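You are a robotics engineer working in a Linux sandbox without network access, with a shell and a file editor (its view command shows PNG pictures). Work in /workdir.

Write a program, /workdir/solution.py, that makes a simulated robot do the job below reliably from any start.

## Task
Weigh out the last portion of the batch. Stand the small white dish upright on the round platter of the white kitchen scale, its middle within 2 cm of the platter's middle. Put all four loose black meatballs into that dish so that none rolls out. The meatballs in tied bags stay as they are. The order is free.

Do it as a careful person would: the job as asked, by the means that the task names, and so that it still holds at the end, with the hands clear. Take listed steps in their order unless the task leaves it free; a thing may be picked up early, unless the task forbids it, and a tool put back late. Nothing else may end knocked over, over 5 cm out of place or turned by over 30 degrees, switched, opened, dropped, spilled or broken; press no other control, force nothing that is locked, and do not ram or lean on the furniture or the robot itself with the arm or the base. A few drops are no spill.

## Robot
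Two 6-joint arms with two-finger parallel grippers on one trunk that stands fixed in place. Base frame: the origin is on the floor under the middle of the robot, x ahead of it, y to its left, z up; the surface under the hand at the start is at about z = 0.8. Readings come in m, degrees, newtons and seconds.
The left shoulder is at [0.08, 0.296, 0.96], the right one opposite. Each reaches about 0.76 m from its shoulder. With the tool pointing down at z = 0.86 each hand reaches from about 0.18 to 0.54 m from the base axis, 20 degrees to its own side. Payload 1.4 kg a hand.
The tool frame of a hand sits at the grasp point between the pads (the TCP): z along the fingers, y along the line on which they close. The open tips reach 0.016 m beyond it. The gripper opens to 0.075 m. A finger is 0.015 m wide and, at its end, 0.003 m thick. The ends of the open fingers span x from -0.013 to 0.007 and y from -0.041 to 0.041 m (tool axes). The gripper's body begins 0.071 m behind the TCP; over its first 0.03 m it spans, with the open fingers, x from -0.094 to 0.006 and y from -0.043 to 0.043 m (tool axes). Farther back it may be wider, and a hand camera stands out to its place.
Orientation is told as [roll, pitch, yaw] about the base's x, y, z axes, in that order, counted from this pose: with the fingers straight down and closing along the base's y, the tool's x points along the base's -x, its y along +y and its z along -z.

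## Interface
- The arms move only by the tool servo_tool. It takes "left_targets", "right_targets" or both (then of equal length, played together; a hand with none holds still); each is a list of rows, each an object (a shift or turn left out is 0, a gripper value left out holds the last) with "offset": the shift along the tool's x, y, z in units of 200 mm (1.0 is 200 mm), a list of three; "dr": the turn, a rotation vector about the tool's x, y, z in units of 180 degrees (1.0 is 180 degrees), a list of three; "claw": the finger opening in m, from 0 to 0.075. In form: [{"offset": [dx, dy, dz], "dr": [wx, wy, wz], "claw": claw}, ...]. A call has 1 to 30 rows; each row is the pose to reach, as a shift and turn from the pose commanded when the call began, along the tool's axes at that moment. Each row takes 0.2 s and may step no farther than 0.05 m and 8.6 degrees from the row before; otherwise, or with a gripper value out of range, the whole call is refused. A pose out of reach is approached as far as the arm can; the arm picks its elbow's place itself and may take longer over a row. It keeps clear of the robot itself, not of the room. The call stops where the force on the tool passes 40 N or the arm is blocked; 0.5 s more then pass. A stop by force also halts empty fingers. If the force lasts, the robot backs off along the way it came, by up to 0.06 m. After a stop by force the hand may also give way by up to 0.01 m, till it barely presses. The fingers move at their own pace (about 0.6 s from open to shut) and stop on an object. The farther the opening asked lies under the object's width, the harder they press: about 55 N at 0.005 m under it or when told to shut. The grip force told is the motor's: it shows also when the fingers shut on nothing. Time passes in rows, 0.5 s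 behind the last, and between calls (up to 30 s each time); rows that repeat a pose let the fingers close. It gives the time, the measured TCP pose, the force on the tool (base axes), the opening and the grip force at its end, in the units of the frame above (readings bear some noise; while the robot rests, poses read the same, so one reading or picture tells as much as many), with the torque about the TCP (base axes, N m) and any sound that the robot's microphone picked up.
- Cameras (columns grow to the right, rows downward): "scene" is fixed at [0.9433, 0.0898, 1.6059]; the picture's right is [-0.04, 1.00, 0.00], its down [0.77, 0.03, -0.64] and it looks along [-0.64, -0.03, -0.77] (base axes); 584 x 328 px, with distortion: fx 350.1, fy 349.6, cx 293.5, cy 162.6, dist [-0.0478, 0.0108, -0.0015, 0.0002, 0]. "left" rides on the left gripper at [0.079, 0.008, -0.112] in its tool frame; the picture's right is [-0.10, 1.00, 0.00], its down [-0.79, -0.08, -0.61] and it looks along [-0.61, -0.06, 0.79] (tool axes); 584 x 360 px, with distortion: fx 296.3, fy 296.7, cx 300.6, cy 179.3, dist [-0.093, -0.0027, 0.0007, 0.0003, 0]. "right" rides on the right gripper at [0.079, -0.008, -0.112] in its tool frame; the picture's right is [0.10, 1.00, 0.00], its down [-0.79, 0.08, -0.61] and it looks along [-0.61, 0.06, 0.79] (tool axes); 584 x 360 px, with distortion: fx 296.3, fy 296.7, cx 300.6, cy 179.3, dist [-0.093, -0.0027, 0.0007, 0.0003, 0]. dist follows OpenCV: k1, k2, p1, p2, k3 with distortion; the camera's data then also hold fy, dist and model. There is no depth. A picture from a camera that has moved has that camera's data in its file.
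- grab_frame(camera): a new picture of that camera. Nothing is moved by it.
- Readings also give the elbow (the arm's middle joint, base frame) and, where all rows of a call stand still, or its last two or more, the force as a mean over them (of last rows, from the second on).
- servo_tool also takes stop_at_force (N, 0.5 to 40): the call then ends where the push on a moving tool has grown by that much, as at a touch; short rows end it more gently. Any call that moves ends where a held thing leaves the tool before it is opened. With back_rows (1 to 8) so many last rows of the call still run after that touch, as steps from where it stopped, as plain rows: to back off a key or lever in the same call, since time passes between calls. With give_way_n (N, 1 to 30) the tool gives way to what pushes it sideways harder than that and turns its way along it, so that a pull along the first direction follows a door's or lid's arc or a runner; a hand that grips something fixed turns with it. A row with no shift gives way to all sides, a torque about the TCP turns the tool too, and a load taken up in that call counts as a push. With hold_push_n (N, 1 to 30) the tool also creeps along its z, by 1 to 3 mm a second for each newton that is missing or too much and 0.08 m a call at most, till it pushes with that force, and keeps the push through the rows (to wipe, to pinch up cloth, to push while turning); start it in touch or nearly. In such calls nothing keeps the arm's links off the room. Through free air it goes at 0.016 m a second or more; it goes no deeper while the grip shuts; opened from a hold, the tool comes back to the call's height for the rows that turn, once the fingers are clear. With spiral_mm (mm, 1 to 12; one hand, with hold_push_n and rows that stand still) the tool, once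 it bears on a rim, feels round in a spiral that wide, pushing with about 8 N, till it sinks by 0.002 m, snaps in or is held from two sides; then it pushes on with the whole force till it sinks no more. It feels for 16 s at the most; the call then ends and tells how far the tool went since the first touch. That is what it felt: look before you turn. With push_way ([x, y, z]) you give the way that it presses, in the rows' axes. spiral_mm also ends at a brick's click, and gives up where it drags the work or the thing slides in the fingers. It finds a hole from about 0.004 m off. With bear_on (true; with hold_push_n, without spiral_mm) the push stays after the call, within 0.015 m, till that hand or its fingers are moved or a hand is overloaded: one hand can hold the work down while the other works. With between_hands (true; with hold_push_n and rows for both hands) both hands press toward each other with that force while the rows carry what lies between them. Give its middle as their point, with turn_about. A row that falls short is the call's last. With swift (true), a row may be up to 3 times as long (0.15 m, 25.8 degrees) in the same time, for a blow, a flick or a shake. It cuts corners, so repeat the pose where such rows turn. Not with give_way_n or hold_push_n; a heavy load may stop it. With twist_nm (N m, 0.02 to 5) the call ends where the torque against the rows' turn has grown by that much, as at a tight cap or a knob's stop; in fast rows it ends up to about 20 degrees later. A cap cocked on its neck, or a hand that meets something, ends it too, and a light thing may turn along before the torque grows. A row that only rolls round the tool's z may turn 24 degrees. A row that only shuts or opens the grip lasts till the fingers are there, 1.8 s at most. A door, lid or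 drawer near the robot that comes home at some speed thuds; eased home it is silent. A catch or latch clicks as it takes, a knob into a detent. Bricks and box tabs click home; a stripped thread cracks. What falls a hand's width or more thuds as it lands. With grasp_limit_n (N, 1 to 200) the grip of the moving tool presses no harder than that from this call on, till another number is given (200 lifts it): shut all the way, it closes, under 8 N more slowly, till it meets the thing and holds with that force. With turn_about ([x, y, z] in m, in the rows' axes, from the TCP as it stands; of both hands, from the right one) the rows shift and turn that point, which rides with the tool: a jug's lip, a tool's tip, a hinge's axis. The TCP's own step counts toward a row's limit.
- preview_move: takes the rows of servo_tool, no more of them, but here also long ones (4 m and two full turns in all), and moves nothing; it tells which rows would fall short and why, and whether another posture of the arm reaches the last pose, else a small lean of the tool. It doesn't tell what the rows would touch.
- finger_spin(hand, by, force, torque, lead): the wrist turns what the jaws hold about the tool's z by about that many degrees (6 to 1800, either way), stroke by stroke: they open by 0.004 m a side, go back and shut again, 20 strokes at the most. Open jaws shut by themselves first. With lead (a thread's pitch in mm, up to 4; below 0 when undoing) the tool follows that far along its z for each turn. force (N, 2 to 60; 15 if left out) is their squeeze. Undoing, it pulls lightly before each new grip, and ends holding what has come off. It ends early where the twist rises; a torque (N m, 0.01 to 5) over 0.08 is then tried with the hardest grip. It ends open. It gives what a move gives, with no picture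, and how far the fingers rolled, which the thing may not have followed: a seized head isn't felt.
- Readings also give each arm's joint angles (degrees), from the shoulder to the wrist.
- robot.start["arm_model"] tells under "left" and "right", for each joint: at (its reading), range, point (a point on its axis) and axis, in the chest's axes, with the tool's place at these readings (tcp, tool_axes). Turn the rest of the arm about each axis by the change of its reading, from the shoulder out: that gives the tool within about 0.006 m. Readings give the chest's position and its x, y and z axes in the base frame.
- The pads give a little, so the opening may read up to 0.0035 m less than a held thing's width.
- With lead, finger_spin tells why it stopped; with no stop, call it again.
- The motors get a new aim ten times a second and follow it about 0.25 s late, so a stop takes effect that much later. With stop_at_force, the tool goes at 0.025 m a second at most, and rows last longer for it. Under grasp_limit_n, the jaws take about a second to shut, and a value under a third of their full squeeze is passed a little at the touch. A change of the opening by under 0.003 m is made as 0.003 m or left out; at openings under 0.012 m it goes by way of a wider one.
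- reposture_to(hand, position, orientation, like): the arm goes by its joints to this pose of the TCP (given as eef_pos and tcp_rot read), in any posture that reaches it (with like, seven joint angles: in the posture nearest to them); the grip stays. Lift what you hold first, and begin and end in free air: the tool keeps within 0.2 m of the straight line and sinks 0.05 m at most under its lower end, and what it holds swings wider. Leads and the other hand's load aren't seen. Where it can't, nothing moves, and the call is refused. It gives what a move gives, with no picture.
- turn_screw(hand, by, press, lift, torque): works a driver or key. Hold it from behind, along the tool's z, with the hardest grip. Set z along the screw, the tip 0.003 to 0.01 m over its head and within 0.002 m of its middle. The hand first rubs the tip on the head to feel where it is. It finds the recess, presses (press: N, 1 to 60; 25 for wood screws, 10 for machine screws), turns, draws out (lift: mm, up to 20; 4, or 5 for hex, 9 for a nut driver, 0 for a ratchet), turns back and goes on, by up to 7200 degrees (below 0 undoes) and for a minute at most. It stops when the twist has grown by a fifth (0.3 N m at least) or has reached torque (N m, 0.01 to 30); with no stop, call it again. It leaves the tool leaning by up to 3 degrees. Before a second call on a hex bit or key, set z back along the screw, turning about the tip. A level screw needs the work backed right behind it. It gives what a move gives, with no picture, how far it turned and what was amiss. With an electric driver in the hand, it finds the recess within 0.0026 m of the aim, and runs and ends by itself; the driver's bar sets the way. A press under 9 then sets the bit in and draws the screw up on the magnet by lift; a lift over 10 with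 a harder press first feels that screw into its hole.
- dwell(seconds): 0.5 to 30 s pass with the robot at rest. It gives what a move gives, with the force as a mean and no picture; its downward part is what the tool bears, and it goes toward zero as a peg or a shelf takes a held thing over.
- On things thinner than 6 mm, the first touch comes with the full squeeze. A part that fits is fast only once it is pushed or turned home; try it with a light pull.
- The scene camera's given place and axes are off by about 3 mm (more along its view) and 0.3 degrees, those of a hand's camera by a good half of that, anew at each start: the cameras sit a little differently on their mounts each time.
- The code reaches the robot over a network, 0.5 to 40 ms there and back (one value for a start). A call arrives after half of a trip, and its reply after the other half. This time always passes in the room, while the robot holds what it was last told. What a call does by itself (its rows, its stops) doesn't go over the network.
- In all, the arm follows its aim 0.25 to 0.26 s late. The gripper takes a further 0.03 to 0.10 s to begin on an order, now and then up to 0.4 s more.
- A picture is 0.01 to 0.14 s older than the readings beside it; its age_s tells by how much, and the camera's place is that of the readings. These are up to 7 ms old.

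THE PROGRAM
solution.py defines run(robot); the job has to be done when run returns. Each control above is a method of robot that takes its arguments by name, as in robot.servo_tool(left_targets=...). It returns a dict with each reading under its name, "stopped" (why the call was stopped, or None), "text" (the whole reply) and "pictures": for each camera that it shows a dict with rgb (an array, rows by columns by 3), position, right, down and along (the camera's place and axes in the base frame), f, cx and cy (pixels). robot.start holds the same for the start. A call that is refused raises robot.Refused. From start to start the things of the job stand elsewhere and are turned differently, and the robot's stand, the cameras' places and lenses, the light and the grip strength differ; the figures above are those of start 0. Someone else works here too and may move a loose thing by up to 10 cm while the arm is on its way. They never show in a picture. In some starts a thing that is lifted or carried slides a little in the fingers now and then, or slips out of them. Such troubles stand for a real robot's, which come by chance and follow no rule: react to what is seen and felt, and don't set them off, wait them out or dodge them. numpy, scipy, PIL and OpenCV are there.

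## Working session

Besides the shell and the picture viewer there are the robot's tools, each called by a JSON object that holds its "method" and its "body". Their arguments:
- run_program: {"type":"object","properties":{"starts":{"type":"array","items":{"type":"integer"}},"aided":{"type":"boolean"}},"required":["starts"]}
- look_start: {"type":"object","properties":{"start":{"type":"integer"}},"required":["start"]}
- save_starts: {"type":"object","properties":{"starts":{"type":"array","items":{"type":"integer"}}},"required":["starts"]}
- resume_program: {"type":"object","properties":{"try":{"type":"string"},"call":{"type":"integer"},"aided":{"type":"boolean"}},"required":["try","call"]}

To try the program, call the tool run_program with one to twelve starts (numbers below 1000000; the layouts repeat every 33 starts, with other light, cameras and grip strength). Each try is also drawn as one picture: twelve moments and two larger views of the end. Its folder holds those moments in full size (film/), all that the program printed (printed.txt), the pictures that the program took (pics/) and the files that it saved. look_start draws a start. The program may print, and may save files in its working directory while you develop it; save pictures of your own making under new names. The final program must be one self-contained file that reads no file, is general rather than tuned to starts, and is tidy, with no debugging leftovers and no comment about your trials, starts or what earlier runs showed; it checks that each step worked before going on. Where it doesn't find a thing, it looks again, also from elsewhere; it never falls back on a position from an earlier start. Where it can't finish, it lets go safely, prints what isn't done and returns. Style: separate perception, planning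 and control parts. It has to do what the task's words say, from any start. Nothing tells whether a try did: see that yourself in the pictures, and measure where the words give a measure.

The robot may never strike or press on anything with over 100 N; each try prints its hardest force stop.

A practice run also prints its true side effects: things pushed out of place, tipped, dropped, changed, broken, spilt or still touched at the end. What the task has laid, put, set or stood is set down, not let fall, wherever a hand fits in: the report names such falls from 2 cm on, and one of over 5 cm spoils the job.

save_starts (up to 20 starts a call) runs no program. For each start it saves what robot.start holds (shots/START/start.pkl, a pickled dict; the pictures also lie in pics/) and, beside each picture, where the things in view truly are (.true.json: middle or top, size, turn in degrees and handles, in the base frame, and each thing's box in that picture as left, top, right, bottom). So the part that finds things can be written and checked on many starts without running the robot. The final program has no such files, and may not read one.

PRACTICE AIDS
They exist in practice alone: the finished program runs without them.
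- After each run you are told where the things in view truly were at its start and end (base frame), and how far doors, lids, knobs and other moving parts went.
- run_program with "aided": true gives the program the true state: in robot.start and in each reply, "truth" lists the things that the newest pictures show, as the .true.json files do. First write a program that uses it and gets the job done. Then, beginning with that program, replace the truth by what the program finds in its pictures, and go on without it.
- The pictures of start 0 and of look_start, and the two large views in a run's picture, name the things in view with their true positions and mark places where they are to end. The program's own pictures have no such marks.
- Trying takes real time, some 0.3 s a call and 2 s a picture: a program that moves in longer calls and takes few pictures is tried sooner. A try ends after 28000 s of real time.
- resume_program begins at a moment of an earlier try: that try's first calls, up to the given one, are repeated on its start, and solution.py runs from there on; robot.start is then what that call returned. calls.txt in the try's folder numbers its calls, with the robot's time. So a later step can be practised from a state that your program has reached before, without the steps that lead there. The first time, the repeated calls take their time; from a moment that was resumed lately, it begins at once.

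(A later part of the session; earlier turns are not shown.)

```bash
cd /workdir/dev; cat build.sh; wc -l src/*.py; cat src/a_base.py src/e_control.py
```

```text
#!/bin/bash
cd /workdir/dev
python3 - "$@" <<'P'
import sys,glob
parts=[open(f).read().strip('\n') for f in sorted(glob.glob('src/*.py'))]
s='\n\n\n'.join(parts)+'\n'
if 'final' not in sys.argv: s+=open('debug_tail.py').read()
for extra in sys.argv[1:]:
    if extra.endswith('.py'): s+=open(extra).read()
compile(s,'solution.py','exec'); open('../solution.py','w').write(s); print(len(s.split('\n')),'lines')
P
  209 src/a_base.py
  339 src/b_perception.py
  184 src/c_eyes.py
  210 src/d_planning.py
   69 src/e_control.py
  304 src/f_job.py
 1315 total
"""Stand the small dish on the scale's platter and set the four loose meatballs into it.

The left arm does the job and the right arm stays out of its way. The parts are:
  models      the shapes of the things and of the hand, and the arm's kinematics
  perception  finds the things in pictures and learns how far the arm's readings are off
  planning    picks reachable grips and paths that keep clear of the things
  control     moves an arm through the play of its joints
  job         looks, does the next step, checks it, and repeats
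Lengths are in metres, joint angles in degrees, and places in the base frame.
"""
import copy
import itertools
from collections import namedtuple

import cv2
import numpy as np
from scipy import fft
from scipy.spatial.transform import Rotation

# ======================================================================== models

TABLE = 0.8
UP = np.array([0.0, 0.0, 1.0])
DOWN_POSE = np.diag([-1.0, 1.0, -1.0])
WORK_AREA = ((0.18, 0.98), (-0.45, 0.44))
SIDE_LIMIT, SIDE_HEIGHT = 0.4, 0.94
PARKING = np.array([0.27, -0.4, 1.0])
NO_POINTS = np.zeros((0, 3))
SHOULDER = np.eye(6)[1]

BALL_COUNT = 4
BALL_RADIUS = 0.013
DISH_RADIUS, DISH_HEIGHT = 0.042, 0.03
DISH_WALL, DISH_FLOOR = 0.0025, 0.008
DISH_SECTION = np.array([(0, 0.0068), (0.0285, 0.0068), (0.0358, 0.0145), (0.0392, 0.022), (0.0408, 0.029)])
PLATTER_RADIUS, PLATTER_HEIGHT = 0.0697, 0.0378
SCALE_BOX, SCALE_OFFSET, SCALE_HEIGHT = (0.114, 0.08, 0.02), -0.035, 0.032
TRAY_BOX, TRAY_OPENING, TRAY_HEIGHT = (0.1628, 0.1113, 0.0415), (0.1502, 0.0977, 0.029), 0.048
TRAY_SECTION = np.array([(0, 0.046), (0.002, 0.0485), (0.014, 0.0485), (0.024, 0.005), (0.028, 0.0)])
TRAY_FLOOR = 0.0015

# A finger in the tool frame: z, x of its far edge, thickness. Its near face is flat.
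FINGER = np.array([(0.016, -0.005, 0.0025), (0.0, -0.017, 0.0045), (-0.012, -0.026, 0.0065),
                   (-0.03, -0.039, 0.014), (-0.05, -0.062, 0.022), (-0.064, -0.094, 0.023)])
FINGER_FACE = 0.0065
FULLY_OPEN = 0.075

# Where a ball's centre and the dish's rim lie in the tool frame when they are held. The dish is
# pinched by the thin top of its wall alone, since the wall thickens to a wedge farther down.
BALL_GRIP, RIM_GRIP = np.array([-0.002, 0.0, 0.009]), np.array([-0.002, 0.0, 0.006])
RIM_POINT, RIM_SLOPE = np.array([DISH_RADIUS - DISH_WALL / 2, 0.0, DISH_HEIGHT]), 10.0


def unit(v):
    return v / np.maximum(np.linalg.norm(v, axis=-1, keepdims=True), 1e-12)


def turn(rotvec):
    """Rotation matrices of rotation vectors in degrees."""
    rotvec = np.asarray(rotvec, float)
    matrices = Rotation.from_rotvec(np.radians(rotvec).reshape(-1, 3)).as_matrix()
    return matrices.reshape(rotvec.shape[:-1] + (3, 3))


def turn_about(axis, degrees):
    return turn(np.asarray(degrees, float)[..., None] * np.eye(3)[axis])


def rotvec_of(matrix):
    """Rotation vectors in radians."""
    return Rotation.from_matrix(matrix.reshape(-1, 3, 3)).as_rotvec().reshape(matrix.shape[:-1])


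def tool_axes(heading, pitch, lean=0.0):
    """The tool's axes with the fingers swung forward by pitch and sideways by lean."""
    return turn_about(2, heading) @ turn_about(0, lean) @ turn_about(1, -np.asarray(pitch)) @ DOWN_POSE


def axes_of(pose):
    """A thing's pose is x, y, z of its foot, its tilt about x and y, and its yaw."""
    return turn([pose[3], pose[4], 0.0]) @ turn_about(2, pose[5])


def to_base(pose, points):
    return points @ axes_of(pose).T + pose[:3]


def to_local(pose, points):
    return (points - pose[:3]) @ axes_of(pose)


def standing(x, y, z=TABLE, yaw=0.0):
    return np.array([x, y, z, 0.0, 0.0, yaw])


def box_distance(xy, box):
    """Signed distance from a rounded rectangle given as half length, half width, corner radius."""
    d = np.abs(xy[..., :2]) - (np.array(box[:2]) - box[2])
    return np.linalg.norm(np.maximum(d, 0), axis=-1) + np.minimum(d.max(-1), 0) - box[2]


def section_distance(a, b, section):
    """Distance of the points (a, b) from a polyline."""
    best = np.full(np.shape(a), np.inf)
    for start, step in zip(section[:-1], np.diff(section, axis=0)):
        da, db = a - start[0], b - start[1]
        t = np.clip((da * step[0] + db * step[1]) / (step @ step), 0, 1)
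        best = np.minimum(best, np.hypot(da - t * step[0], db - t * step[1]))
    return best


def finger_points(opening, levels):
    """Points on both fingers in the tool frame, as [finger, level, point, xyz]."""
    far = np.interp(-levels, -FINGER[:, 0], FINGER[:, 1])
    thick = np.interp(-levels, -FINGER[:, 0], FINGER[:, 2])
    across = np.array([0, 0.5, 1, 0, 0.5, 1])
    outer = np.array([0, 0, 0, 1, 1, 0.8])
    x = FINGER_FACE + (far - FINGER_FACE)[:, None] * across
    y = opening / 2 + thick[:, None] * outer
    finger = np.stack([x, y, np.broadcast_to(levels[:, None], x.shape)], -1)
    return np.stack([finger, finger * [1, -1, 1]])


def hand_points(opening):
    """Points on the fingers, the gripper's body and the camera with its stalk, in the tool frame."""
    body = [(x, y, z) for x in (-0.094, -0.044, 0.0065) for y in np.linspace(-0.055, 0.055, 7)
            for z in (-0.07, -0.09)]
    stalk = [(x, 0.005, -0.125) for x in np.linspace(-0.01, 0.07, 7)]
    camera = [(0.086 + x, 0.009 + y, -0.121 + z) for x in (-0.015, 0, 0.015) for y in (-0.015, 0.015)
              for z in (-0.015, 0, 0.015)]
    fingers = finger_points(opening, np.linspace(0.016, -0.064, 15)).reshape(-1, 3)
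    return np.vstack([fingers, body, stalk, camera])


def arm_parts(kinematics, joints, opening):
    """The links, the gripper and the fingers of an arm, each as points of a convex body."""
    tcp, tool, _, knuckles = kinematics.chain(joints)
    corners = np.vstack([np.eye(3), -np.eye(3)])
    links = [np.vstack([a + 0.06 * corners, b + 0.06 * corners]) for a, b in zip(knuckles[:-1], knuckles[1:])]
    return links + [hand_points(opening) @ tool.T + tcp]


class Kinematics:
    """An arm as its readings tell it. Every method takes one set of joint angles or a batch."""

    ELBOW_LEAST = 27.0
    HOME = np.array([0.0, 27.0, 93.0, 60.0, 90.0, 0.0])

    def __init__(self, start, hand):
        model = start['arm_model'][hand]
        chest, origin = np.array(start['chest axes'], float).T, np.array(start['chest position'])
        self.used = [i for i, axis in enumerate(model['axis']) if any(axis)]
        self.at = np.array(model['at'])[self.used]
        self.points = np.array(model['point'])[self.used] @ chest.T + origin
        self.axes = unit(np.array(model['axis'])[self.used] @ chest.T)
        self.tcp = chest @ np.array(model['tcp']) + origin
        self.tool = Rotation.from_matrix(chest @ np.array(model['tool_axes']).T).as_matrix()
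        self.low, self.high = (np.array(model['range'], float)[self.used] + [4.0, -4.0]).T
        self.low[2] = self.ELBOW_LEAST

    def chain(self, q):
        """The TCP, the tool's axes, and each joint's axis and point."""
        turns = turn((q - self.at)[..., None] * self.axes)
        rot, shift, axes, points = np.eye(3), np.zeros(q.shape[:-1] + (3,)), [], []
        for i, point in enumerate(self.points):
            points.append(rot @ point + shift)
            rot = rot @ turns[..., i, :, :]
            shift = points[-1] - rot @ point
            axes.append(rot @ self.axes[i])
        return rot @ self.tcp + shift, rot @ self.tool, np.stack(axes, -2), np.stack(points, -2)

    def forward(self, q):
        return self.chain(q)[:2]

    def inverse(self, position, axes, seed=None):
        """Joint angles for tool poses, and whether each pose is within reach."""
        q = np.broadcast_to(self.HOME if seed is None else seed, np.shape(position)[:-1] + (6,)).copy()
        for _ in range(40):
            tcp, tool, joint_axes, joint_points = self.chain(q)
            error = np.concatenate([position - tcp, 0.2 * rotvec_of(axes @ np.swapaxes(tool, -1, -2))], -1)
            reached = np.linalg.norm(error, axis=-1) < 2e-4
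            if reached.all():
                break
            rows = np.concatenate([np.cross(joint_axes, tcp[..., None, :] - joint_points), 0.2 * joint_axes], -1)
            normal = rows @ np.swapaxes(rows, -1, -2) + 1e-5 * np.eye(6)
            step = np.degrees(np.linalg.solve(normal, rows @ error[..., None])[..., 0])
            step /= np.maximum(1, np.abs(step).max(-1, keepdims=True) / 20)
            q = np.clip(q + step, self.low, self.high)
        return q, reached

    def at_ease(self, q):
        """Whether joint angles leave some travel for corrections."""
        margin = np.array([3.0, 3.0, 9.0, 3.0, 3.0, 6.0])
        return np.all((q > self.low + margin) & (q < self.high - margin), -1)

    def corrected(self, offsets, shift, twist):
        """The arm with offsets on its joints' readings, a shift of the whole and a twist of the tool."""
        arm = copy.copy(self)
        arm.at = self.at - offsets
        shift = shift + self.forward(self.HOME)[0] - arm.forward(self.HOME)[0]
        arm.points, arm.tcp, arm.tool = self.points + shift, self.tcp + shift, self.tool @ turn(twist)
        return arm

    def heading(self, position):
        """The direction from the shoulder to a place."""
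        d = np.asarray(position) - self.points[0]
        return np.degrees(np.arctan2(d[..., 1], d[..., 0]))


# ======================================================================= control

class Arm:
    """Moves an arm along joint paths.

    A joint trails its command by its play, so the command leads the aim by that much; at a reversal
    the lead changes over gradually. What the joints still miss their aim by is learned as a bias,
    which holds through short moves.
    """

    PLAY = np.array([0.18, 0.78, 0.27, 0.35, 0.25, 0.27])
    LEAD_RATE = np.array([4.0, 2.0, 1.5, 1.5, 4.0, 4.0])
    BIAS_GAIN = 0.65

    def __init__(self, robot, hand):
        self.robot, self.hand = robot, hand
        self.kinematics = Kinematics(robot.start, hand)
        self.read(robot.start)
        self.start_afresh()

    def start_afresh(self):
        self.aim, self.lead, self.bias = self.joints, np.zeros(6), np.zeros(6)

    def read(self, reply):
        self.joints = np.array(reply[f'{self.hand}_joint angles'])[self.kinematics.used]
        self.opening = reply[f'{self.hand}_opening']

    def send(self, rows, **options):
        try:
            reply = self.robot.servo_tool(**{f'{self.hand}_targets': rows}, **options)
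        except self.robot.Refused as refusal:
            raise Setback(f'a move was refused ({refusal})') from refusal
        self.read(reply)
        if reply['stopped'] or 'out of reach' in reply['text']:
            self.start_afresh()
            raise (Slip if 'left the tool' in reply['text'] else Setback)(reply['stopped'] or 'a row was out of reach')
        return reply

    def rows_along(self, commands, step):
        """Commands at even steps along these, the first and the last included."""
        tcps, axes = self.kinematics.forward(commands)
        turned = np.degrees(np.linalg.norm(rotvec_of(axes[1:] @ np.swapaxes(axes[:-1], 1, 2)), axis=1))
        lengths = np.maximum(np.linalg.norm(np.diff(tcps, axis=0), axis=1) / step, turned / 5.5)
        marks = np.append(0, np.cumsum(lengths + 1e-6))
        times = np.append(np.linspace(0, marks[-1], int(marks[-1]) + 2), marks[-1])
        return np.stack([np.interp(times, marks, column) for column in commands.T], -1)

    def follow(self, path, step, blocked=False):
        """Go along a joint path in rows no longer than step. A miss that came from being blocked fades out."""
        kept = np.clip(1.5 - np.abs(path - self.joints).max(1, keepdims=True) / 16, 0, 1)
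        if blocked:
            kept *= np.linspace(0.8, 0, len(path))[:, None]
        biases = kept * (self.bias + self.BIAS_GAIN * (self.aim - self.bias - self.joints))
        commands = [self.aim + self.lead]
        for aim, share in itertools.product(path + biases, (0.25, 1.0)):
            change = share * (aim - self.aim)
            self.aim, self.lead = self.aim + change, np.clip(self.lead + self.LEAD_RATE * change, -self.PLAY, self.PLAY)
            commands.append(self.aim + self.lead)
        self.bias = biases[-1]
        rows = self.rows_along(np.array(commands), step)
        for first in range(0, len(rows) - 1, 30):
            tcps, axes = self.kinematics.forward(rows[first:first + 31])
            self.send([{'offset': (shift / 0.2).tolist(), 'dr': (twist / np.pi).tolist()}
                       for shift, twist in zip((tcps[1:] - tcps[0]) @ axes[0], rotvec_of(axes[0].T @ axes[1:]))])
        if np.linalg.norm(np.subtract(*self.kinematics.forward(np.array([path[-1], self.joints]))[0])) > 0.025:
            raise Setback('the hand did not arrive')

    def set_fingers(self, opening, force=None):
        self.send([{'claw': float(opening)}] * 2, **({'grasp_limit_n': force} if force else {}))
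```

```bash
cd /workdir/dev; cat src/f_job.py
```

```text
# =========================================================================== job

# A thing in the fingers: its points, its origin and its upright in the tool frame, and where it was taken.
Load = namedtuple('Load', 'name points origin upright home')


class Job:
    """Looks, does the next step, checks it, and repeats."""

    STEP_LIMIT = 20
    DISH_FORCE, BALL_FORCE = 30, 5

    def __init__(self, robot):
        self.arm, self.other_arm = Arm(robot, 'left'), Arm(robot, 'right')
        self.eyes = Eyes(robot, self.arm, self.other_arm)
        self.load = None
        self.loose, self.served = [], NO_POINTS
        self.delivered = self.setbacks = 0

    @property
    def estimate(self):
        return self.eyes.estimate

    def planner(self, without=()):
        balls = [*self.loose, *to_base(self.estimate['dish'], self.served)]
        if self.holds('dish'):
            balls, without = self.loose, ['dish']
        return Planner(self.estimate.arm(), self.arm.joints, Obstacles(self.estimate, balls, without))

    def tool(self):
        return self.estimate.arm().forward(self.arm.joints)

    def holds(self, name):
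        return self.load is not None and self.load.name == name

    # ---- moves

    def travel(self, goal):
        points = np.vstack([hand_points(self.arm.opening), self.load.points if self.load else NO_POINTS])
        self.arm.follow(self.planner().transit(goal, points), 0.016 if self.load else 0.028)

    def hover(self, thing, grip):
        self.travel(self.planner().joints_at(thing + grip.offset + grip.retreat, grip.axes))

    def slide(self, thing, grip, share):
        """Go along the grip's approach till that share of it is left."""
        self.arm.follow(self.planner().line(thing + grip.offset + share * grip.retreat), 0.008)

    def land(self, thing, grip):
        """Go to the end of the grip's approach without pushing on against anything; give what is still missing."""
        for share in (0.009 / np.linalg.norm(grip.retreat), 0, 0):
            self.slide(thing, grip, share)
            miss = np.linalg.norm(thing + grip.offset + share * grip.retreat - self.tool()[0])
            if miss > 0.008 or (share == 0 and miss < 0.003):
                break
        return np.linalg.norm(thing + grip.offset - self.tool()[0])

    def rise(self, height, blocked=False):
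        self.arm.follow(self.planner().rise(height), 0.01, blocked)

    def open_to(self, opening):
        if abs(opening - self.arm.opening) > 0.003:
            self.arm.set_fingers(opening)

    def park_other_arm(self):
        planner = Planner(self.other_arm.kinematics, self.other_arm.joints, Obstacles(self.estimate))
        lifted = planner.rise(max(PARKING[2] - planner.tcp[2], 0.01))
        self.other_arm.follow(np.array([*lifted, planner.joints_at(PARKING, tool_axes(-25, 0))]), 0.03)

    # ---- looking

    def lookouts(self):
        yield np.array([0.36, 0.15, TABLE]), 0.22
        for name, along, distance in (('dish', 0, 0.1), ('tray', -0.09, 0.15)):
            if name in self.estimate.known:
                yield to_base(self.estimate[name], np.array([along, 0, 0.02])), distance
        for x, y in ((0.45, -0.08), (0.3, 0.34), (0.3, 0.0), (0.5, 0.3)):
            yield np.array([x, y, TABLE]), 0.22

    def survey(self):
        """Look from one place after another till the things are found, and a loose ball if one is left."""
        self.estimate.known.discard('ball')
        counted = False
        for place, distance in self.lookouts():
            self.travel(self.planner().lookout(place, distance))
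            self.open_to(FULLY_OPEN)
            sights = [self.eyes.look(camera, search=True) for camera in ('scene', 'left')]
            if not self.estimate.known >= {'scale', 'tray', 'dish'}:
                continue
            self.loose = self.eyes.balls(sights, 'tray')
            if not counted:
                self.served, counted = self.eyes.balls_in_dish(sights[0], BALL_COUNT - len(self.loose)), True
            if not self.loose and min(len(self.served), self.delivered) < BALL_COUNT:
                self.loose = self.eyes.balls(sights, 'elsewhere')
                if not self.loose:
                    continue
            return
        if not counted:
            raise Setback('the scale, the tray or the dish is not to be seen')

    def confirm(self, name):
        """Look again, and give up the step if the thing is in sight and isn't where it was."""
        missed = False
        for camera in ('left', 'scene'):
            sight = self.eyes.look(camera, hidden=self.load.points if self.holds('ball') else NO_POINTS)
            if name in sight.seen:
                return
            missed |= name in sight.missed
        if missed:
            raise Setback(f'the {name} is not where it was')

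    def platter(self):
        return to_base(self.estimate['scale'], PLATTER_HEIGHT * UP)

    def dish_is_placed(self, slack):
        offset = self.estimate['dish'][:3] - self.platter()
        return np.linalg.norm(offset[:2]) < slack and abs(offset[2]) < 0.01

    # ---- taking a thing

    def reach_for(self, name, plan):
        """Bring the open fingers round a thing, and look at it twice on the way."""
        grip = plan()
        self.open_to(grip.opening)
        self.hover(self.estimate[name][:3], grip)
        self.confirm(name)
        grip = plan()
        self.open_to(grip.opening)
        self.hover(self.estimate[name][:3], grip)
        self.slide(self.estimate[name][:3], grip, 0.42)
        self.confirm(name)
        if self.land(self.estimate[name][:3], grip) > 0.006:
            raise Setback(f'something is in the way of the fingers at the {name}')
        return grip

    def note_load(self, name, points, home):
        """Note how a thing with these points of its own lies in the fingers."""
        (tcp, axes), pose = self.tool(), self.estimate[name]
        self.load = Load(name, (to_base(pose, points) - tcp) @ axes, (pose[:3] - tcp) @ axes, axes_of(pose)[:, 2] @ axes, home)

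    def load_origin(self):
        tcp, axes = self.tool()
        return tcp + axes @ self.load.origin

    def let_go(self, opening):
        self.load = None
        self.arm.set_fingers(opening)

    # ---- the dish

    def take_dish(self):
        grip = self.reach_for('dish', lambda: self.planner(['dish']).take_dish(self.estimate['dish'], self.platter()))
        self.arm.set_fingers(0, self.DISH_FORCE)
        if self.arm.opening > 0.0065:
            self.arm.set_fingers(0.018)
            self.slide(self.estimate['dish'][:3], grip, 0.06)
            self.arm.set_fingers(0, self.DISH_FORCE)
        self.note_load('dish', dish_points(), self.estimate['dish'][:3])
        self.rise(0.025)
        self.measure_dish_in_hand()

    def measure_dish_in_hand(self):
        tilt = np.cross(UP, self.tool()[1] @ self.load.upright)
        tilt = unit(tilt) * np.degrees(np.arcsin(np.linalg.norm(tilt)))
        self.estimate.place('dish', np.array([*self.load_origin(), *tilt[:2], 0]), Estimate.IN_HAND)
        sight = self.eyes.look('left')
        if 'dish' not in sight.seen:
            raise Setback('the dish is not seen in the fingers')
        self.note_load('dish', dish_points(), self.load.home)

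    def stand_dish(self, goal):
        """Stand the held dish on the goal, which is asked for anew after each look."""
        self.hover(goal(), self.planner().set_dish(goal(), self.estimate['dish']))
        self.measure_dish_in_hand()
        grip = self.planner().set_dish(goal(), self.estimate['dish'])
        self.hover(goal(), grip)
        self.slide(goal(), grip, 0.4)
        if self.land(goal(), grip) > 0.012:
            raise Setback('something is in the way of the dish')
        self.estimate.place('dish', standing(*self.load_origin()[:2], goal()[2]))
        self.let_go(grip.opening)
        self.slide(goal(), grip._replace(retreat=-0.045 * grip.axes[:, 2]), 1)

    # ---- the balls

    def take_ball(self):
        self.estimate.place('ball', standing(*self.loose.pop(self.setbacks % len(self.loose))))
        self.reach_for('ball', lambda: self.planner().take_ball(self.estimate['ball'][:3]))
        self.arm.set_fingers(0, self.BALL_FORCE)
        self.estimate.known.discard('ball')
        self.note_load('ball', ball_points(), self.estimate['ball'][:3])
        self.load = self.load._replace(origin=self.load.origin * [1, 0, 1])
        self.check_ball_in_hand()
        self.rise(0.055)
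        self.check_ball_in_hand()

    def check_ball_in_hand(self):
        if not 0.014 < self.arm.opening < 0.033:
            raise Slip('no meatball is in the fingers')

    def serve_ball(self):
        grip = self.planner().serve_ball(self.estimate['dish'], self.served[:3], self.load.origin, self.arm.opening)
        self.hover(self.estimate['dish'][:3], grip._replace(retreat=1.3 * grip.retreat))
        for share in (0.5, None):
            self.check_ball_in_hand()
            self.confirm('dish')
            if share:
                self.slide(self.estimate['dish'][:3], grip, share)
        self.land(self.estimate['dish'][:3], grip)
        self.check_ball_in_hand()
        centre = to_local(self.estimate['dish'], self.load_origin())
        if np.linalg.norm(centre[:2]) > DISH_RADIUS - BALL_RADIUS or centre[2] > DISH_HEIGHT + 1.5 * BALL_RADIUS:
            raise Setback('the meatball does not get into the dish')
        self.let_go(grip.opening)
        self.delivered += 1
        self.slide(self.estimate['dish'][:3], grip, 1)

    # ---- setbacks

    def put_back(self):
        """Set the load down where it was taken."""
        home = self.load.home
        if self.holds('dish'):
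            self.stand_dish(lambda: home)
            return
        grip = self.planner().take_ball(home + 0.002 * UP)
        self.hover(home, grip)
        self.slide(home, grip, 0.4)
        self.land(home + 0.002 * UP, grip)
        self.let_go(grip.opening)

    def lower_load(self):
        """Let go of the load as low as it gets where it is."""
        for _ in range(3):
            planner = self.planner()
            points = np.vstack([hand_points(self.arm.opening), self.load.points])
            room = planner.obstacles.room(planner.tcp[None], planner.axes[None], points)[0]
            self.arm.follow(planner.line(planner.tcp - max(room - 0.002, 0) * UP), 0.008)
        self.let_go(self.arm.opening + 0.012)

    def withdraw(self):
        """Take the hand up into free air."""
        if not self.load:
            self.open_to(max(self.arm.opening, 0.02))
        self.rise(np.clip(TABLE + 0.1 - self.tool()[0][2], 0.01, 0.02 if self.holds('dish') else 0.1), blocked=True)

    def attempt(self, step):
        """Do a step, and tell whether it worked."""
        try:
            step()
            return True
        except Setback as setback:
            print(f'Setback: {setback}.')
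            if isinstance(setback, Slip):
                self.load = None
            return False

    def recover(self):
        self.setbacks += 1
        self.attempt(self.withdraw)
        if self.load:
            for step in (self.put_back, self.lower_load, lambda: self.let_go(self.arm.opening + 0.012)):
                if self.load:
                    self.attempt(step)
            self.attempt(self.withdraw)

    # ---- the whole

    def move_dish(self):
        self.take_dish()
        self.stand_dish(self.platter)

    def move_ball(self):
        self.take_ball()
        self.serve_ball()

    def next_step(self):
        if not self.dish_is_placed(0.016 if len(self.served) else 0.011):
            return self.move_dish
        return self.move_ball if self.loose else None

    def report(self):
        undone = []
        if not (self.estimate.known >= {'scale', 'dish'} and self.dish_is_placed(0.02)):
            undone.append("the dish is not seen in the middle of the scale's platter")
        if self.loose or len(self.served) < BALL_COUNT:
            undone.append(f'only {len(self.served)} of the {BALL_COUNT} meatballs are seen in the dish')
        print(f"Not done: {'; '.join(undone)}." if undone else 'Done: the dish stands on the platter with all the meatballs.')

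    def run(self):
        self.attempt(self.park_other_arm)
        for steps_left in range(self.STEP_LIMIT, -1, -1):
            if self.attempt(self.survey):
                step = self.next_step()
                if step is None or not steps_left:
                    break
                if self.attempt(step):
                    continue
            self.recover()
        self.report()


def run(robot):
    Job(robot).run()
```

```bash
cd /workdir/dev; cat src/d_planning.py src/c_eyes.py
```

```text
# ====================================================================== planning

# A pose of the tool at a thing: the TCP's offset from the thing, the tool's axes, the way from there
# to where the approach begins, and the opening that the fingers have room for.
Grip = namedtuple('Grip', 'offset axes retreat opening')


class Setback(Exception):
    """A step can't be done or didn't work."""


class Slip(Setback):
    """The fingers have lost what they were to hold."""


class Obstacles:
    """The things that the hand and its load have to keep clear of."""

    def __init__(self, estimate, balls=(), without=()):
        self.poses = {name: estimate[name] for name in estimate.known - {'ball', *without}}
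        self.balls = list(balls)

    def distance(self, points):
        """Signed distances of points from the things. A floor counts as a little farther than it is."""
        z = points[..., 2]
        gaps = [z - TABLE + 0.002, np.maximum(SIDE_LIMIT - points[..., 1], z - SIDE_HEIGHT)]
        if 'tray' in self.poses:
            local = to_local(self.poses['tray'], points)
            inset = -box_distance(local, TRAY_BOX)
            gaps.append(self.from_section(inset, local[..., 2], TRAY_SECTION))
        if 'dish' in self.poses:
            local = to_local(self.poses['dish'], points)
            radius = np.linalg.norm(local[..., :2], axis=-1)
            gaps.append(self.from_section(radius, local[..., 2], DISH_SECTION) - DISH_WALL / 2)
        if 'scale' in self.poses:
            local = to_local(self.poses['scale'], points)
            gaps.append(np.maximum(box_distance(local - [SCALE_OFFSET, 0, 0], SCALE_BOX), local[..., 2] - PLATTER_HEIGHT))
        gaps += [np.linalg.norm(points - ball, axis=-1) - BALL_RADIUS + 0.002 for ball in self.balls]
        return np.min(gaps, 0)

    @staticmethod
    def from_section(across, z, section):
        beneath = z < np.interp(across, *section.T, left=-1, right=-1)
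        return section_distance(across, z, section) * np.where(beneath, -1, 1)

    def room(self, tcps, axes, points):
        """The least distance of points in the tool frame from the things, for each tool pose."""
        return self.distance(points @ np.swapaxes(axes, 1, 2) + tcps[:, None]).min(1)


def combinations(*ranges):
    return [values.ravel() for values in np.meshgrid(*ranges, indexing='ij')]


def angle_between(axes, other):
    return np.degrees(np.linalg.norm(rotvec_of(axes @ other.T), axis=-1))


def ball_points():
    return BALL_RADIUS * unit(np.array([way for way in itertools.product((-1.0, 0.0, 1.0), repeat=3) if any(way)]))


def dish_points():
    profile = [(0.022, 0.0), *(DISH_SECTION[1:] + [DISH_WALL / 2, 0])]
    return np.vstack([radius * ring(12) + z * UP for radius, z in profile])


def serving_spots(served):
    """Spots for the next ball in the dish's frame, and costs that grow as they leave less room for four in a ring."""
    spots = 0.02 * ring(24) + (DISH_FLOOR + BALL_RADIUS) * UP
    gaps = np.linalg.norm(spots[:, None] - served, axis=-1)
    misfits = [sum((np.roll(gaps[:, i], 6 * corner) for i, corner in enumerate(corners)), np.zeros(len(spots)))
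               for corners in itertools.permutations((1, 2, 3), len(served))]
    lifts = np.sqrt(np.maximum((2 * BALL_RADIUS) ** 2 - gaps ** 2, 0)).max(1, initial=0)
    return spots, lifts, 300 * np.min(misfits, 0) + 300 * lifts


class Planner:
    """Plans from the arm's present joint angles, with the arm and the things as they are now estimated."""

    def __init__(self, kinematics, joints, obstacles):
        self.kinematics, self.joints, self.obstacles = kinematics, joints, obstacles
        self.tcp, self.axes = kinematics.forward(joints)

    def choose(self, thing, offsets, axes, retreats, costs, opening, wanted=0.007, least=-0.002):
        """The cost and the best of these grips. What is lacking of the wanted room adds steeply to the costs."""
        costs = costs + 0.012 * angle_between(axes, self.axes)
        points, best = hand_points(opening), (np.inf, None)
        for batch in np.array_split(np.argsort(costs), len(costs) // 150 + 1):
            if costs[batch[0]] >= best[0]:
                break
            usable = np.ones(len(batch), bool)
            for share in (0, 1):
                q, reached = self.kinematics.inverse(thing + offsets[batch] + share * retreats[batch], axes[batch])
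                usable &= reached & self.kinematics.at_ease(q)
            batch = batch[usable]
            if len(batch):
                room = np.min([self.obstacles.room(thing + offsets[batch] + share * retreats[batch], axes[batch], points)
                               for share in (0, 0.15, 0.35, 0.65)], 0)
                lacking = 1000 * np.maximum(wanted - room, 0)
                totals = np.where(room > least, costs[batch] + 0.7 * lacking + 0.3 * lacking ** 2, np.inf)
                i = batch[totals.argmin()]
                best = min(best, (totals.min(), Grip(offsets[i], axes[i], retreats[i], opening)), key=lambda pair: pair[0])
        return best

    @staticmethod
    def best_of(choices, purpose):
        cost, grip = min(choices, key=lambda pair: pair[0])
        if np.isinf(cost):
            raise Setback(f'no room or reach to {purpose}')
        return grip

    def orientations(self, place, headings, pitches, leans):
        """Axes of the tool at a place, and a cost that grows as they depart from straight down."""
        heading, pitch, lean = combinations(headings, pitches, leans)
        costs = 0.005 * np.abs(heading) + 0.04 * np.abs(pitch) + 0.08 * np.abs(lean)
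        return tool_axes(self.kinematics.heading(place) + heading, pitch, lean), costs

    def lookout(self, place, distance):
        """Joint angles at which the hand's camera has a clear view of a place."""
        axes, costs = self.orientations(place, (-30, 0, 30), range(0, 60, 4), (0,))
        offsets = -axes @ [0.15 * distance, 0, distance]
        grip = self.best_of([self.choose(place, offsets, axes, 0 * offsets, costs, FULLY_OPEN, 0.03, 0.02)], 'look')
        return self.joints_at(place + grip.offset, grip.axes)

    def take_ball(self, ball):
        axes, costs = self.orientations(ball, range(-90, 91, 10), range(-15, 51, 3), (-12, -6, 0, 6, 12))
        retreats = -axes[..., 2] * (0.062 / -axes[:, 2, 2])[:, None]
        options = [(BALL_GRIP, 0.044, 0.0), (BALL_GRIP, 0.038, 1.5), (BALL_GRIP + [0.002, 0, 0.001], 0.038, 2.5)]
        return self.best_of([self.choose(ball, -axes @ point, axes, retreats, costs + extra, opening)
                             for point, opening, extra in options], 'take a meatball')

    def serve_ball(self, dish, served, held, width):
        """Where and how to let go of a ball that is held at this point of the tool: far spots first, and low."""
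        spots, lifts, crowding = serving_spots(served)
        crowding -= 100 * spots @ self.bearing(dish[:3])[0]
        axes, costs = self.orientations(dish[:3], range(-90, 91, 15), range(0, 51, 6), (-24, -12, 0, 12, 24))
        which, drop, way = combinations(np.argsort(crowding)[:8], (0.006, 0.009, 0.012, 0.015), range(len(axes)))
        drop = np.maximum(drop, lifts[which] + 0.001)
        centres = to_base(dish, spots[which]) + drop[:, None] * UP
        retreats = 0.045 * unit(UP - 1.5 * axes[way, :, 2])
        choice = self.choose(dish[:3], centres - dish[:3] - axes[way] @ held, axes[way], retreats,
                             0.6 * costs[way] + crowding[which] + 450 * drop, width + 0.008, 0.0055)
        return self.best_of([choice], 'set the meatball into the dish')

    def take_dish(self, dish, goal):
        """A pinch on the rim, with the fingers along the wall, that also lets the dish be set down at the goal."""
        azimuth, spin = combinations(range(0, 360, 5), (-90, 90))
        around = turn_about(2, azimuth)
        axes = around @ turn_about(1, RIM_SLOPE) @ turn_about(2, spin) @ DOWN_POSE
        offsets = around @ RIM_POINT - axes @ RIM_GRIP
        outward = turn(-10 * self.bearing(goal)[1])
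        q, reached = self.kinematics.inverse(goal + offsets @ outward.T, outward @ axes)
        reached &= self.kinematics.at_ease(q)
        costs = np.array([0.0 if reached[spin == way].any() else 20.0 for way in spin])
        tilt = axes_of(np.append(dish[:5], 0))
        axes, offsets = tilt @ axes, offsets @ tilt.T
        costs += 0.02 * np.abs(self.kinematics.inverse(dish[:3] + offsets, axes)[0][:, 5])
        retreats = -0.06 * axes[..., 2]
        return self.best_of([self.choose(dish[:3], offsets, axes, retreats, costs + extra, opening, 0.005, -0.005)
                             for opening, extra in ((0.028, 0.0), (0.02, 1.5), (0.014, 4.0))], 'take the dish')

    def set_dish(self, goal, dish):
        """The tool's pose that stands the held dish, now at this pose, on the goal, as level as the reach allows."""
        outward, sideways = self.bearing(goal)
        yaw, tilt, short = combinations(range(0, 360, 6), (0, 3, 6, 9, 12), (0.0, 0.004, 0.008))
        level = turn(-tilt[:, None] * sideways) @ turn_about(2, yaw) @ axes_of(dish).T
        feet = DISH_SECTION[1, 0] * np.sin(np.radians(tilt))[:, None] * UP - short[:, None] * outward
        axes, offsets = level @ self.axes, feet + level @ (self.tcp - dish[:3])
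        retreats = np.tile(0.025 * UP - 0.012 * outward, (len(axes), 1))
        return self.best_of([self.choose(goal, offsets, axes, retreats, 0.7 * tilt + 700 * short, 0.02, 0.004)],
                            'set the dish down')

    def bearing(self, place):
        """The level directions away from the shoulder, and to the left of that, at a place."""
        return turn_about(2, self.kinematics.heading(place)).T[:2]

    def joints_at(self, tcp, axes):
        q, reached = self.kinematics.inverse(tcp, axes)
        if not np.all(reached):
            raise Setback('a pose is out of reach')
        return q

    def line(self, tcp, swing=0.0):
        """A joint path that takes the tool along a straight line while the fingers swing outward."""
        shares = np.linspace(0, 1, 7)[1:, None]
        sideways = self.bearing(self.tcp)[1]
        return self.joints_at(self.tcp + shares * (tcp - self.tcp), turn(-swing * shares * sideways) @ self.axes)

    def rise(self, height):
        """A joint path straight up, along which the fingers swing outward as far as the reach calls for."""
        for swing in range(0, 30, 2):
            try:
                return self.line(self.tcp + height * UP, swing)
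            except Setback:
                continue
        return np.array([self.joints - height / 0.008 * SHOULDER])

    def transit(self, goal, points):
        """A joint path to the goal, arched by the shoulder no more than it takes to clear the things."""
        shares = np.linspace(0, 1, 21)[:, None]
        paths = [self.joints + shares * (goal - self.joints) - arch * np.sin(np.pi * shares) ** 0.6 * SHOULDER
                 for arch in (0, 2, 4, 6, 9, 12, 16, 22)]
        for path in paths:
            room = self.obstacles.room(*self.kinematics.forward(path), points)
            if np.all(room >= np.minimum(0.018, np.interp(shares[:, 0], (0, 1), room[[0, -1]])) - 0.002):
                return path[1:]
        raise Setback('no clear path')


def resting_spots(estimate, place):
    """A grid of the centres that a ball can have in the tray, or elsewhere on the table."""
    spots = ground_grid(TABLE + BALL_RADIUS).reshape(-1, 3)
    from_rim = box_distance(to_local(estimate['tray'], spots), TRAY_OPENING)
    if place == 'tray':
        return spots[from_rim < -0.018] + TRAY_FLOOR * UP
    on_scale = to_local(estimate['scale'], spots)
    spots[box_distance(on_scale - [SCALE_OFFSET, 0, 0], SCALE_BOX) < -0.005, 2] += SCALE_HEIGHT
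    spots[np.linalg.norm(on_scale[:, :2], axis=1) < PLATTER_RADIUS, 2] = TABLE + PLATTER_HEIGHT + BALL_RADIUS
    return spots[(from_rim > 0.005) & (np.linalg.norm((spots - estimate['dish'][:3])[:, :2], axis=1) > 0.036)]


def ball_outlines(camera, centres, radius, count=20):
    return centres[:, None] + radius * ring(count) @ np.swapaxes(camera.facing(centres), 1, 2)


def share_in_sight(estimate, camera, centres):
    return estimate.in_sight(camera, ball_outlines(camera, centres, BALL_RADIUS)).mean(1)


def ball_scores(estimate, camera, spots):
    """How much of a sharp outline of a ball's size each spot has, less what is light within it."""
    outlines = ball_outlines(camera, spots, BALL_RADIUS)
    visible = estimate.in_sight(camera, outlines)
    centres = camera.project(spots)[:, None]
    spokes = camera.project(outlines) - centres
    ways, gradient, votes = unit(spokes), camera.gradient(1.0), 0
    for share in np.linspace(0.8, 1.2, 7):
        slopes = sample(gradient, centres + share * spokes)
        outward = (slopes * ways).sum(-1) - np.abs(slopes[..., 0] * ways[..., 1] - slopes[..., 1] * ways[..., 0])
        votes = np.maximum(votes, np.tanh(outward / 0.07) * (1 - 5 * (share - 1) ** 2))
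    core = np.median(sample(camera.light, centres + 0.4 * spokes), axis=1, keepdims=True)
    light = np.clip((sample(camera.light, centres + 0.7 * spokes) - core - 0.25) / 0.3, 0, 1)
    return ((votes - 1.5 * light) * visible).sum(1) / np.maximum(visible.sum(1), 14)


def find_balls(estimate, camera, spots, least):
    """The centres of the balls at these spots that score at least that much, the clearest first."""
    spots = spots[estimate.in_sight(camera, spots)]
    cores = np.median(sample(camera.light, camera.project(ball_outlines(camera, spots, 0.5 * BALL_RADIUS, 8))), axis=1)
    spots = spots[cores < np.percentile(camera.light, 90) - 0.65]
    scores, found = ball_scores(estimate, camera, spots), []
    while scores.max(initial=0) > least:
        distances = np.linalg.norm(spots - spots[scores.argmax()], axis=1)
        weights = np.maximum(scores - 0.85 * scores.max(), 0) * (distances < 0.006)
        found.append((weights @ spots / weights.sum(), scores.max()))
        scores = scores * (distances > 1.5 * BALL_RADIUS)
    return found


def find_balls_in_dish(estimate, camera, most):
    """The centres, in the dish's frame, of at most so many balls that best cover what is dark inside the dish."""
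    dish, grid = estimate['dish'], ground_grid(0.0, ((-0.05, 0.051),) * 2).reshape(-1, 3)
    radii = np.linalg.norm(grid, axis=1)
    mouth = to_base(dish, grid[radii < DISH_RADIUS - 0.004] + DISH_HEIGHT * UP)
    mouth = mouth[camera.sees(mouth)]
    around = to_base(dish, grid[np.abs(radii - DISH_RADIUS) < 0.003] + DISH_HEIGHT * UP)
    white = np.percentile(sample(camera.light, camera.project(around)), 70)
    dark = np.clip((white - 0.6 - sample(camera.light, camera.project(mouth))) / 0.15, -1, 1)
    spots = grid[radii < 0.0255] + (DISH_FLOOR + BALL_RADIUS) * UP
    rays, offsets = unit(mouth - camera.position), to_base(dish, spots) - camera.position
    covers = (offsets ** 2).sum(1)[:, None] - (offsets @ rays.T) ** 2 < (0.95 * BALL_RADIUS) ** 2
    apart = np.linalg.norm(spots[:, None] - spots, axis=-1) > 1.7 * BALL_RADIUS
    price = 0.25 * np.pi * (BALL_RADIUS / GRID_STEP) ** 2

    def with_best_added(chosen):
        gains = covers @ (dark * ~covers[chosen].any(0)) * apart[chosen].all(0)
        return chosen + [gains.argmax()] if gains.max() > price and len(chosen) < most else chosen

    trials = []
    for first in np.flatnonzero(covers @ dark > price)[::5] if most > 0 else ():
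        chosen = [first]
        for _ in range(BALL_COUNT - 1):
            chosen = with_best_added(chosen)
        for _ in range(2 * BALL_COUNT):
            chosen = with_best_added(chosen[1:])
        trials.append(chosen)
    return spots[max(trials, key=lambda chosen: dark @ covers[chosen].any(0) - price * len(chosen), default=[])]


def cover_hand(view, tcp, axes, opening):
    """Leave the gripper out of its own camera's picture."""
    body = np.array([(x, y, z) for x in (-0.094, 0.0065) for y in (-0.055, 0.055) for z in (-0.064, -0.09)])
    for levels in (FINGER[:3, 0], FINGER[2:, 0]):
        for finger in finger_points(opening, levels):
            view.cover(finger.reshape(-1, 3) @ axes.T + tcp, 5)
    view.cover(body @ axes.T + tcp, 5)


class Eyes:
    """Takes pictures and keeps the estimate up to date with them."""

    FITS = {'scale': 0.45, 'tray': 0.36, 'dish': 0.45, 'ball': 0.33}
    CLEAR_BALL = 0.48

    def __init__(self, robot, arm, other_arm):
        self.robot, self.arm, self.other_arm = robot, arm, other_arm
        self.estimate = Estimate(arm.kinematics)
        view, (tcp, tool) = View(robot.start['pictures']['left']), arm.kinematics.forward(arm.joints)
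        self.mount = (view.position - tcp) @ tool, tool.T @ view.axes

    def take(self, camera, hidden):
        """A new picture in which the robot is covered, and with it these points of the tool frame."""
        picture = self.robot.grab_frame(camera=camera)['pictures'][camera]
        if camera == 'scene':
            view = View(picture)
            self.estimate.loosen('scene', Estimate.DRIFT['scene'])
            for part in (arm_parts(self.estimate.arm(), self.arm.joints, self.arm.opening)
                         + arm_parts(self.other_arm.kinematics, self.other_arm.joints, FULLY_OPEN)):
                self.estimate.camera(view).cover(part, 3)
            return view
        view = View(picture, self.arm.joints).placed(*self.mount)
        self.estimate.loosen('arm', Estimate.DRIFT['arm'])
        if self.arm.opening > FULLY_OPEN - 0.0005:
            fitted, fits = self.estimate.fitted(view, ['fingers'])
            if fits.get('fingers', 0) > 0.7:
                self.estimate = fitted
        tcp, axes = self.estimate.arm().forward(view.joints)
        cover_hand(self.estimate.camera(view), tcp, axes, self.arm.opening)
        self.estimate.camera(view).cover(hidden @ axes.T + tcp, 8)
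        return view

    def track(self, view):
        """Correct the estimate by the things that fit the picture; give those and the ones that don't fit."""
        names, missed = sorted(self.estimate.known), set()
        while names:
            fitted, fits = self.estimate.fitted(view, names)
            worst = min(fits, key=lambda name: fits[name] - self.FITS[name], default=None)
            if worst is None or fits[worst] >= self.FITS[worst]:
                self.estimate = fitted
                return set(fits), missed
            names.remove(worst)
            missed.add(worst)
        return set(), missed

    def search(self, view, name):
        """Look for a thing all over the table, and forget it if it isn't found."""
        camera = self.estimate.camera(view)
        self.estimate.known.discard(name)
        if name != 'dish':
            score, pose = search_outline(camera, name, range(-180, 180, 4) if name == 'scale' else range(-90, 90, 3))
        elif 'scale' in self.estimate.known:
            def from_scale(grid):
                return box_distance(to_local(self.estimate['scale'], grid) - [SCALE_OFFSET, 0, 0], SCALE_BOX)
            score, pose = max(search_dish(camera, TABLE, lambda grid: from_scale(grid) > 0.02),
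                              search_dish(camera, TABLE + PLATTER_HEIGHT, lambda grid: from_scale(grid) < 0),
                              key=lambda pair: pair[0])
        else:
            return
        if score > {'scale': 0.45, 'tray': 0.33, 'dish': 0.65}[name]:
            self.estimate.place(name, pose)

    def look(self, camera, search=False, hidden=NO_POINTS):
        """Take a picture and learn from it. With search, things that are unknown or have moved are sought."""
        view = self.take(camera, hidden)
        self.estimate.loosen('dish', Estimate.DRIFT['dish'])
        before = copy.deepcopy(self.estimate)
        seen, missed = self.track(view)
        wanted = [name for name in ('scale', 'tray', 'dish')
                  if name not in self.estimate.known or (name in missed and camera == 'scene')]
        if search and wanted:
            self.estimate = before
            for name in wanted:
                self.search(view, name)
            seen, missed = self.track(view)
            self.estimate.known -= missed & set(wanted)
        return Sight(self.estimate.camera(view), seen, missed)

    def balls(self, sights, place):
        """The centres of the balls at that place that any of these sights shows."""
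        spots, balls = resting_spots(self.estimate, place), []
        for sight in sights:
            for centre, _ in find_balls(self.estimate, sight.camera, spots, self.CLEAR_BALL):
                if all(np.linalg.norm(centre - other) > 1.5 * BALL_RADIUS for other in balls):
                    balls.append(centre)
        return balls

    def balls_in_dish(self, sight, most):
        return find_balls_in_dish(self.estimate, sight.camera, most)


Sight = namedtuple('Sight', 'camera seen missed')
```

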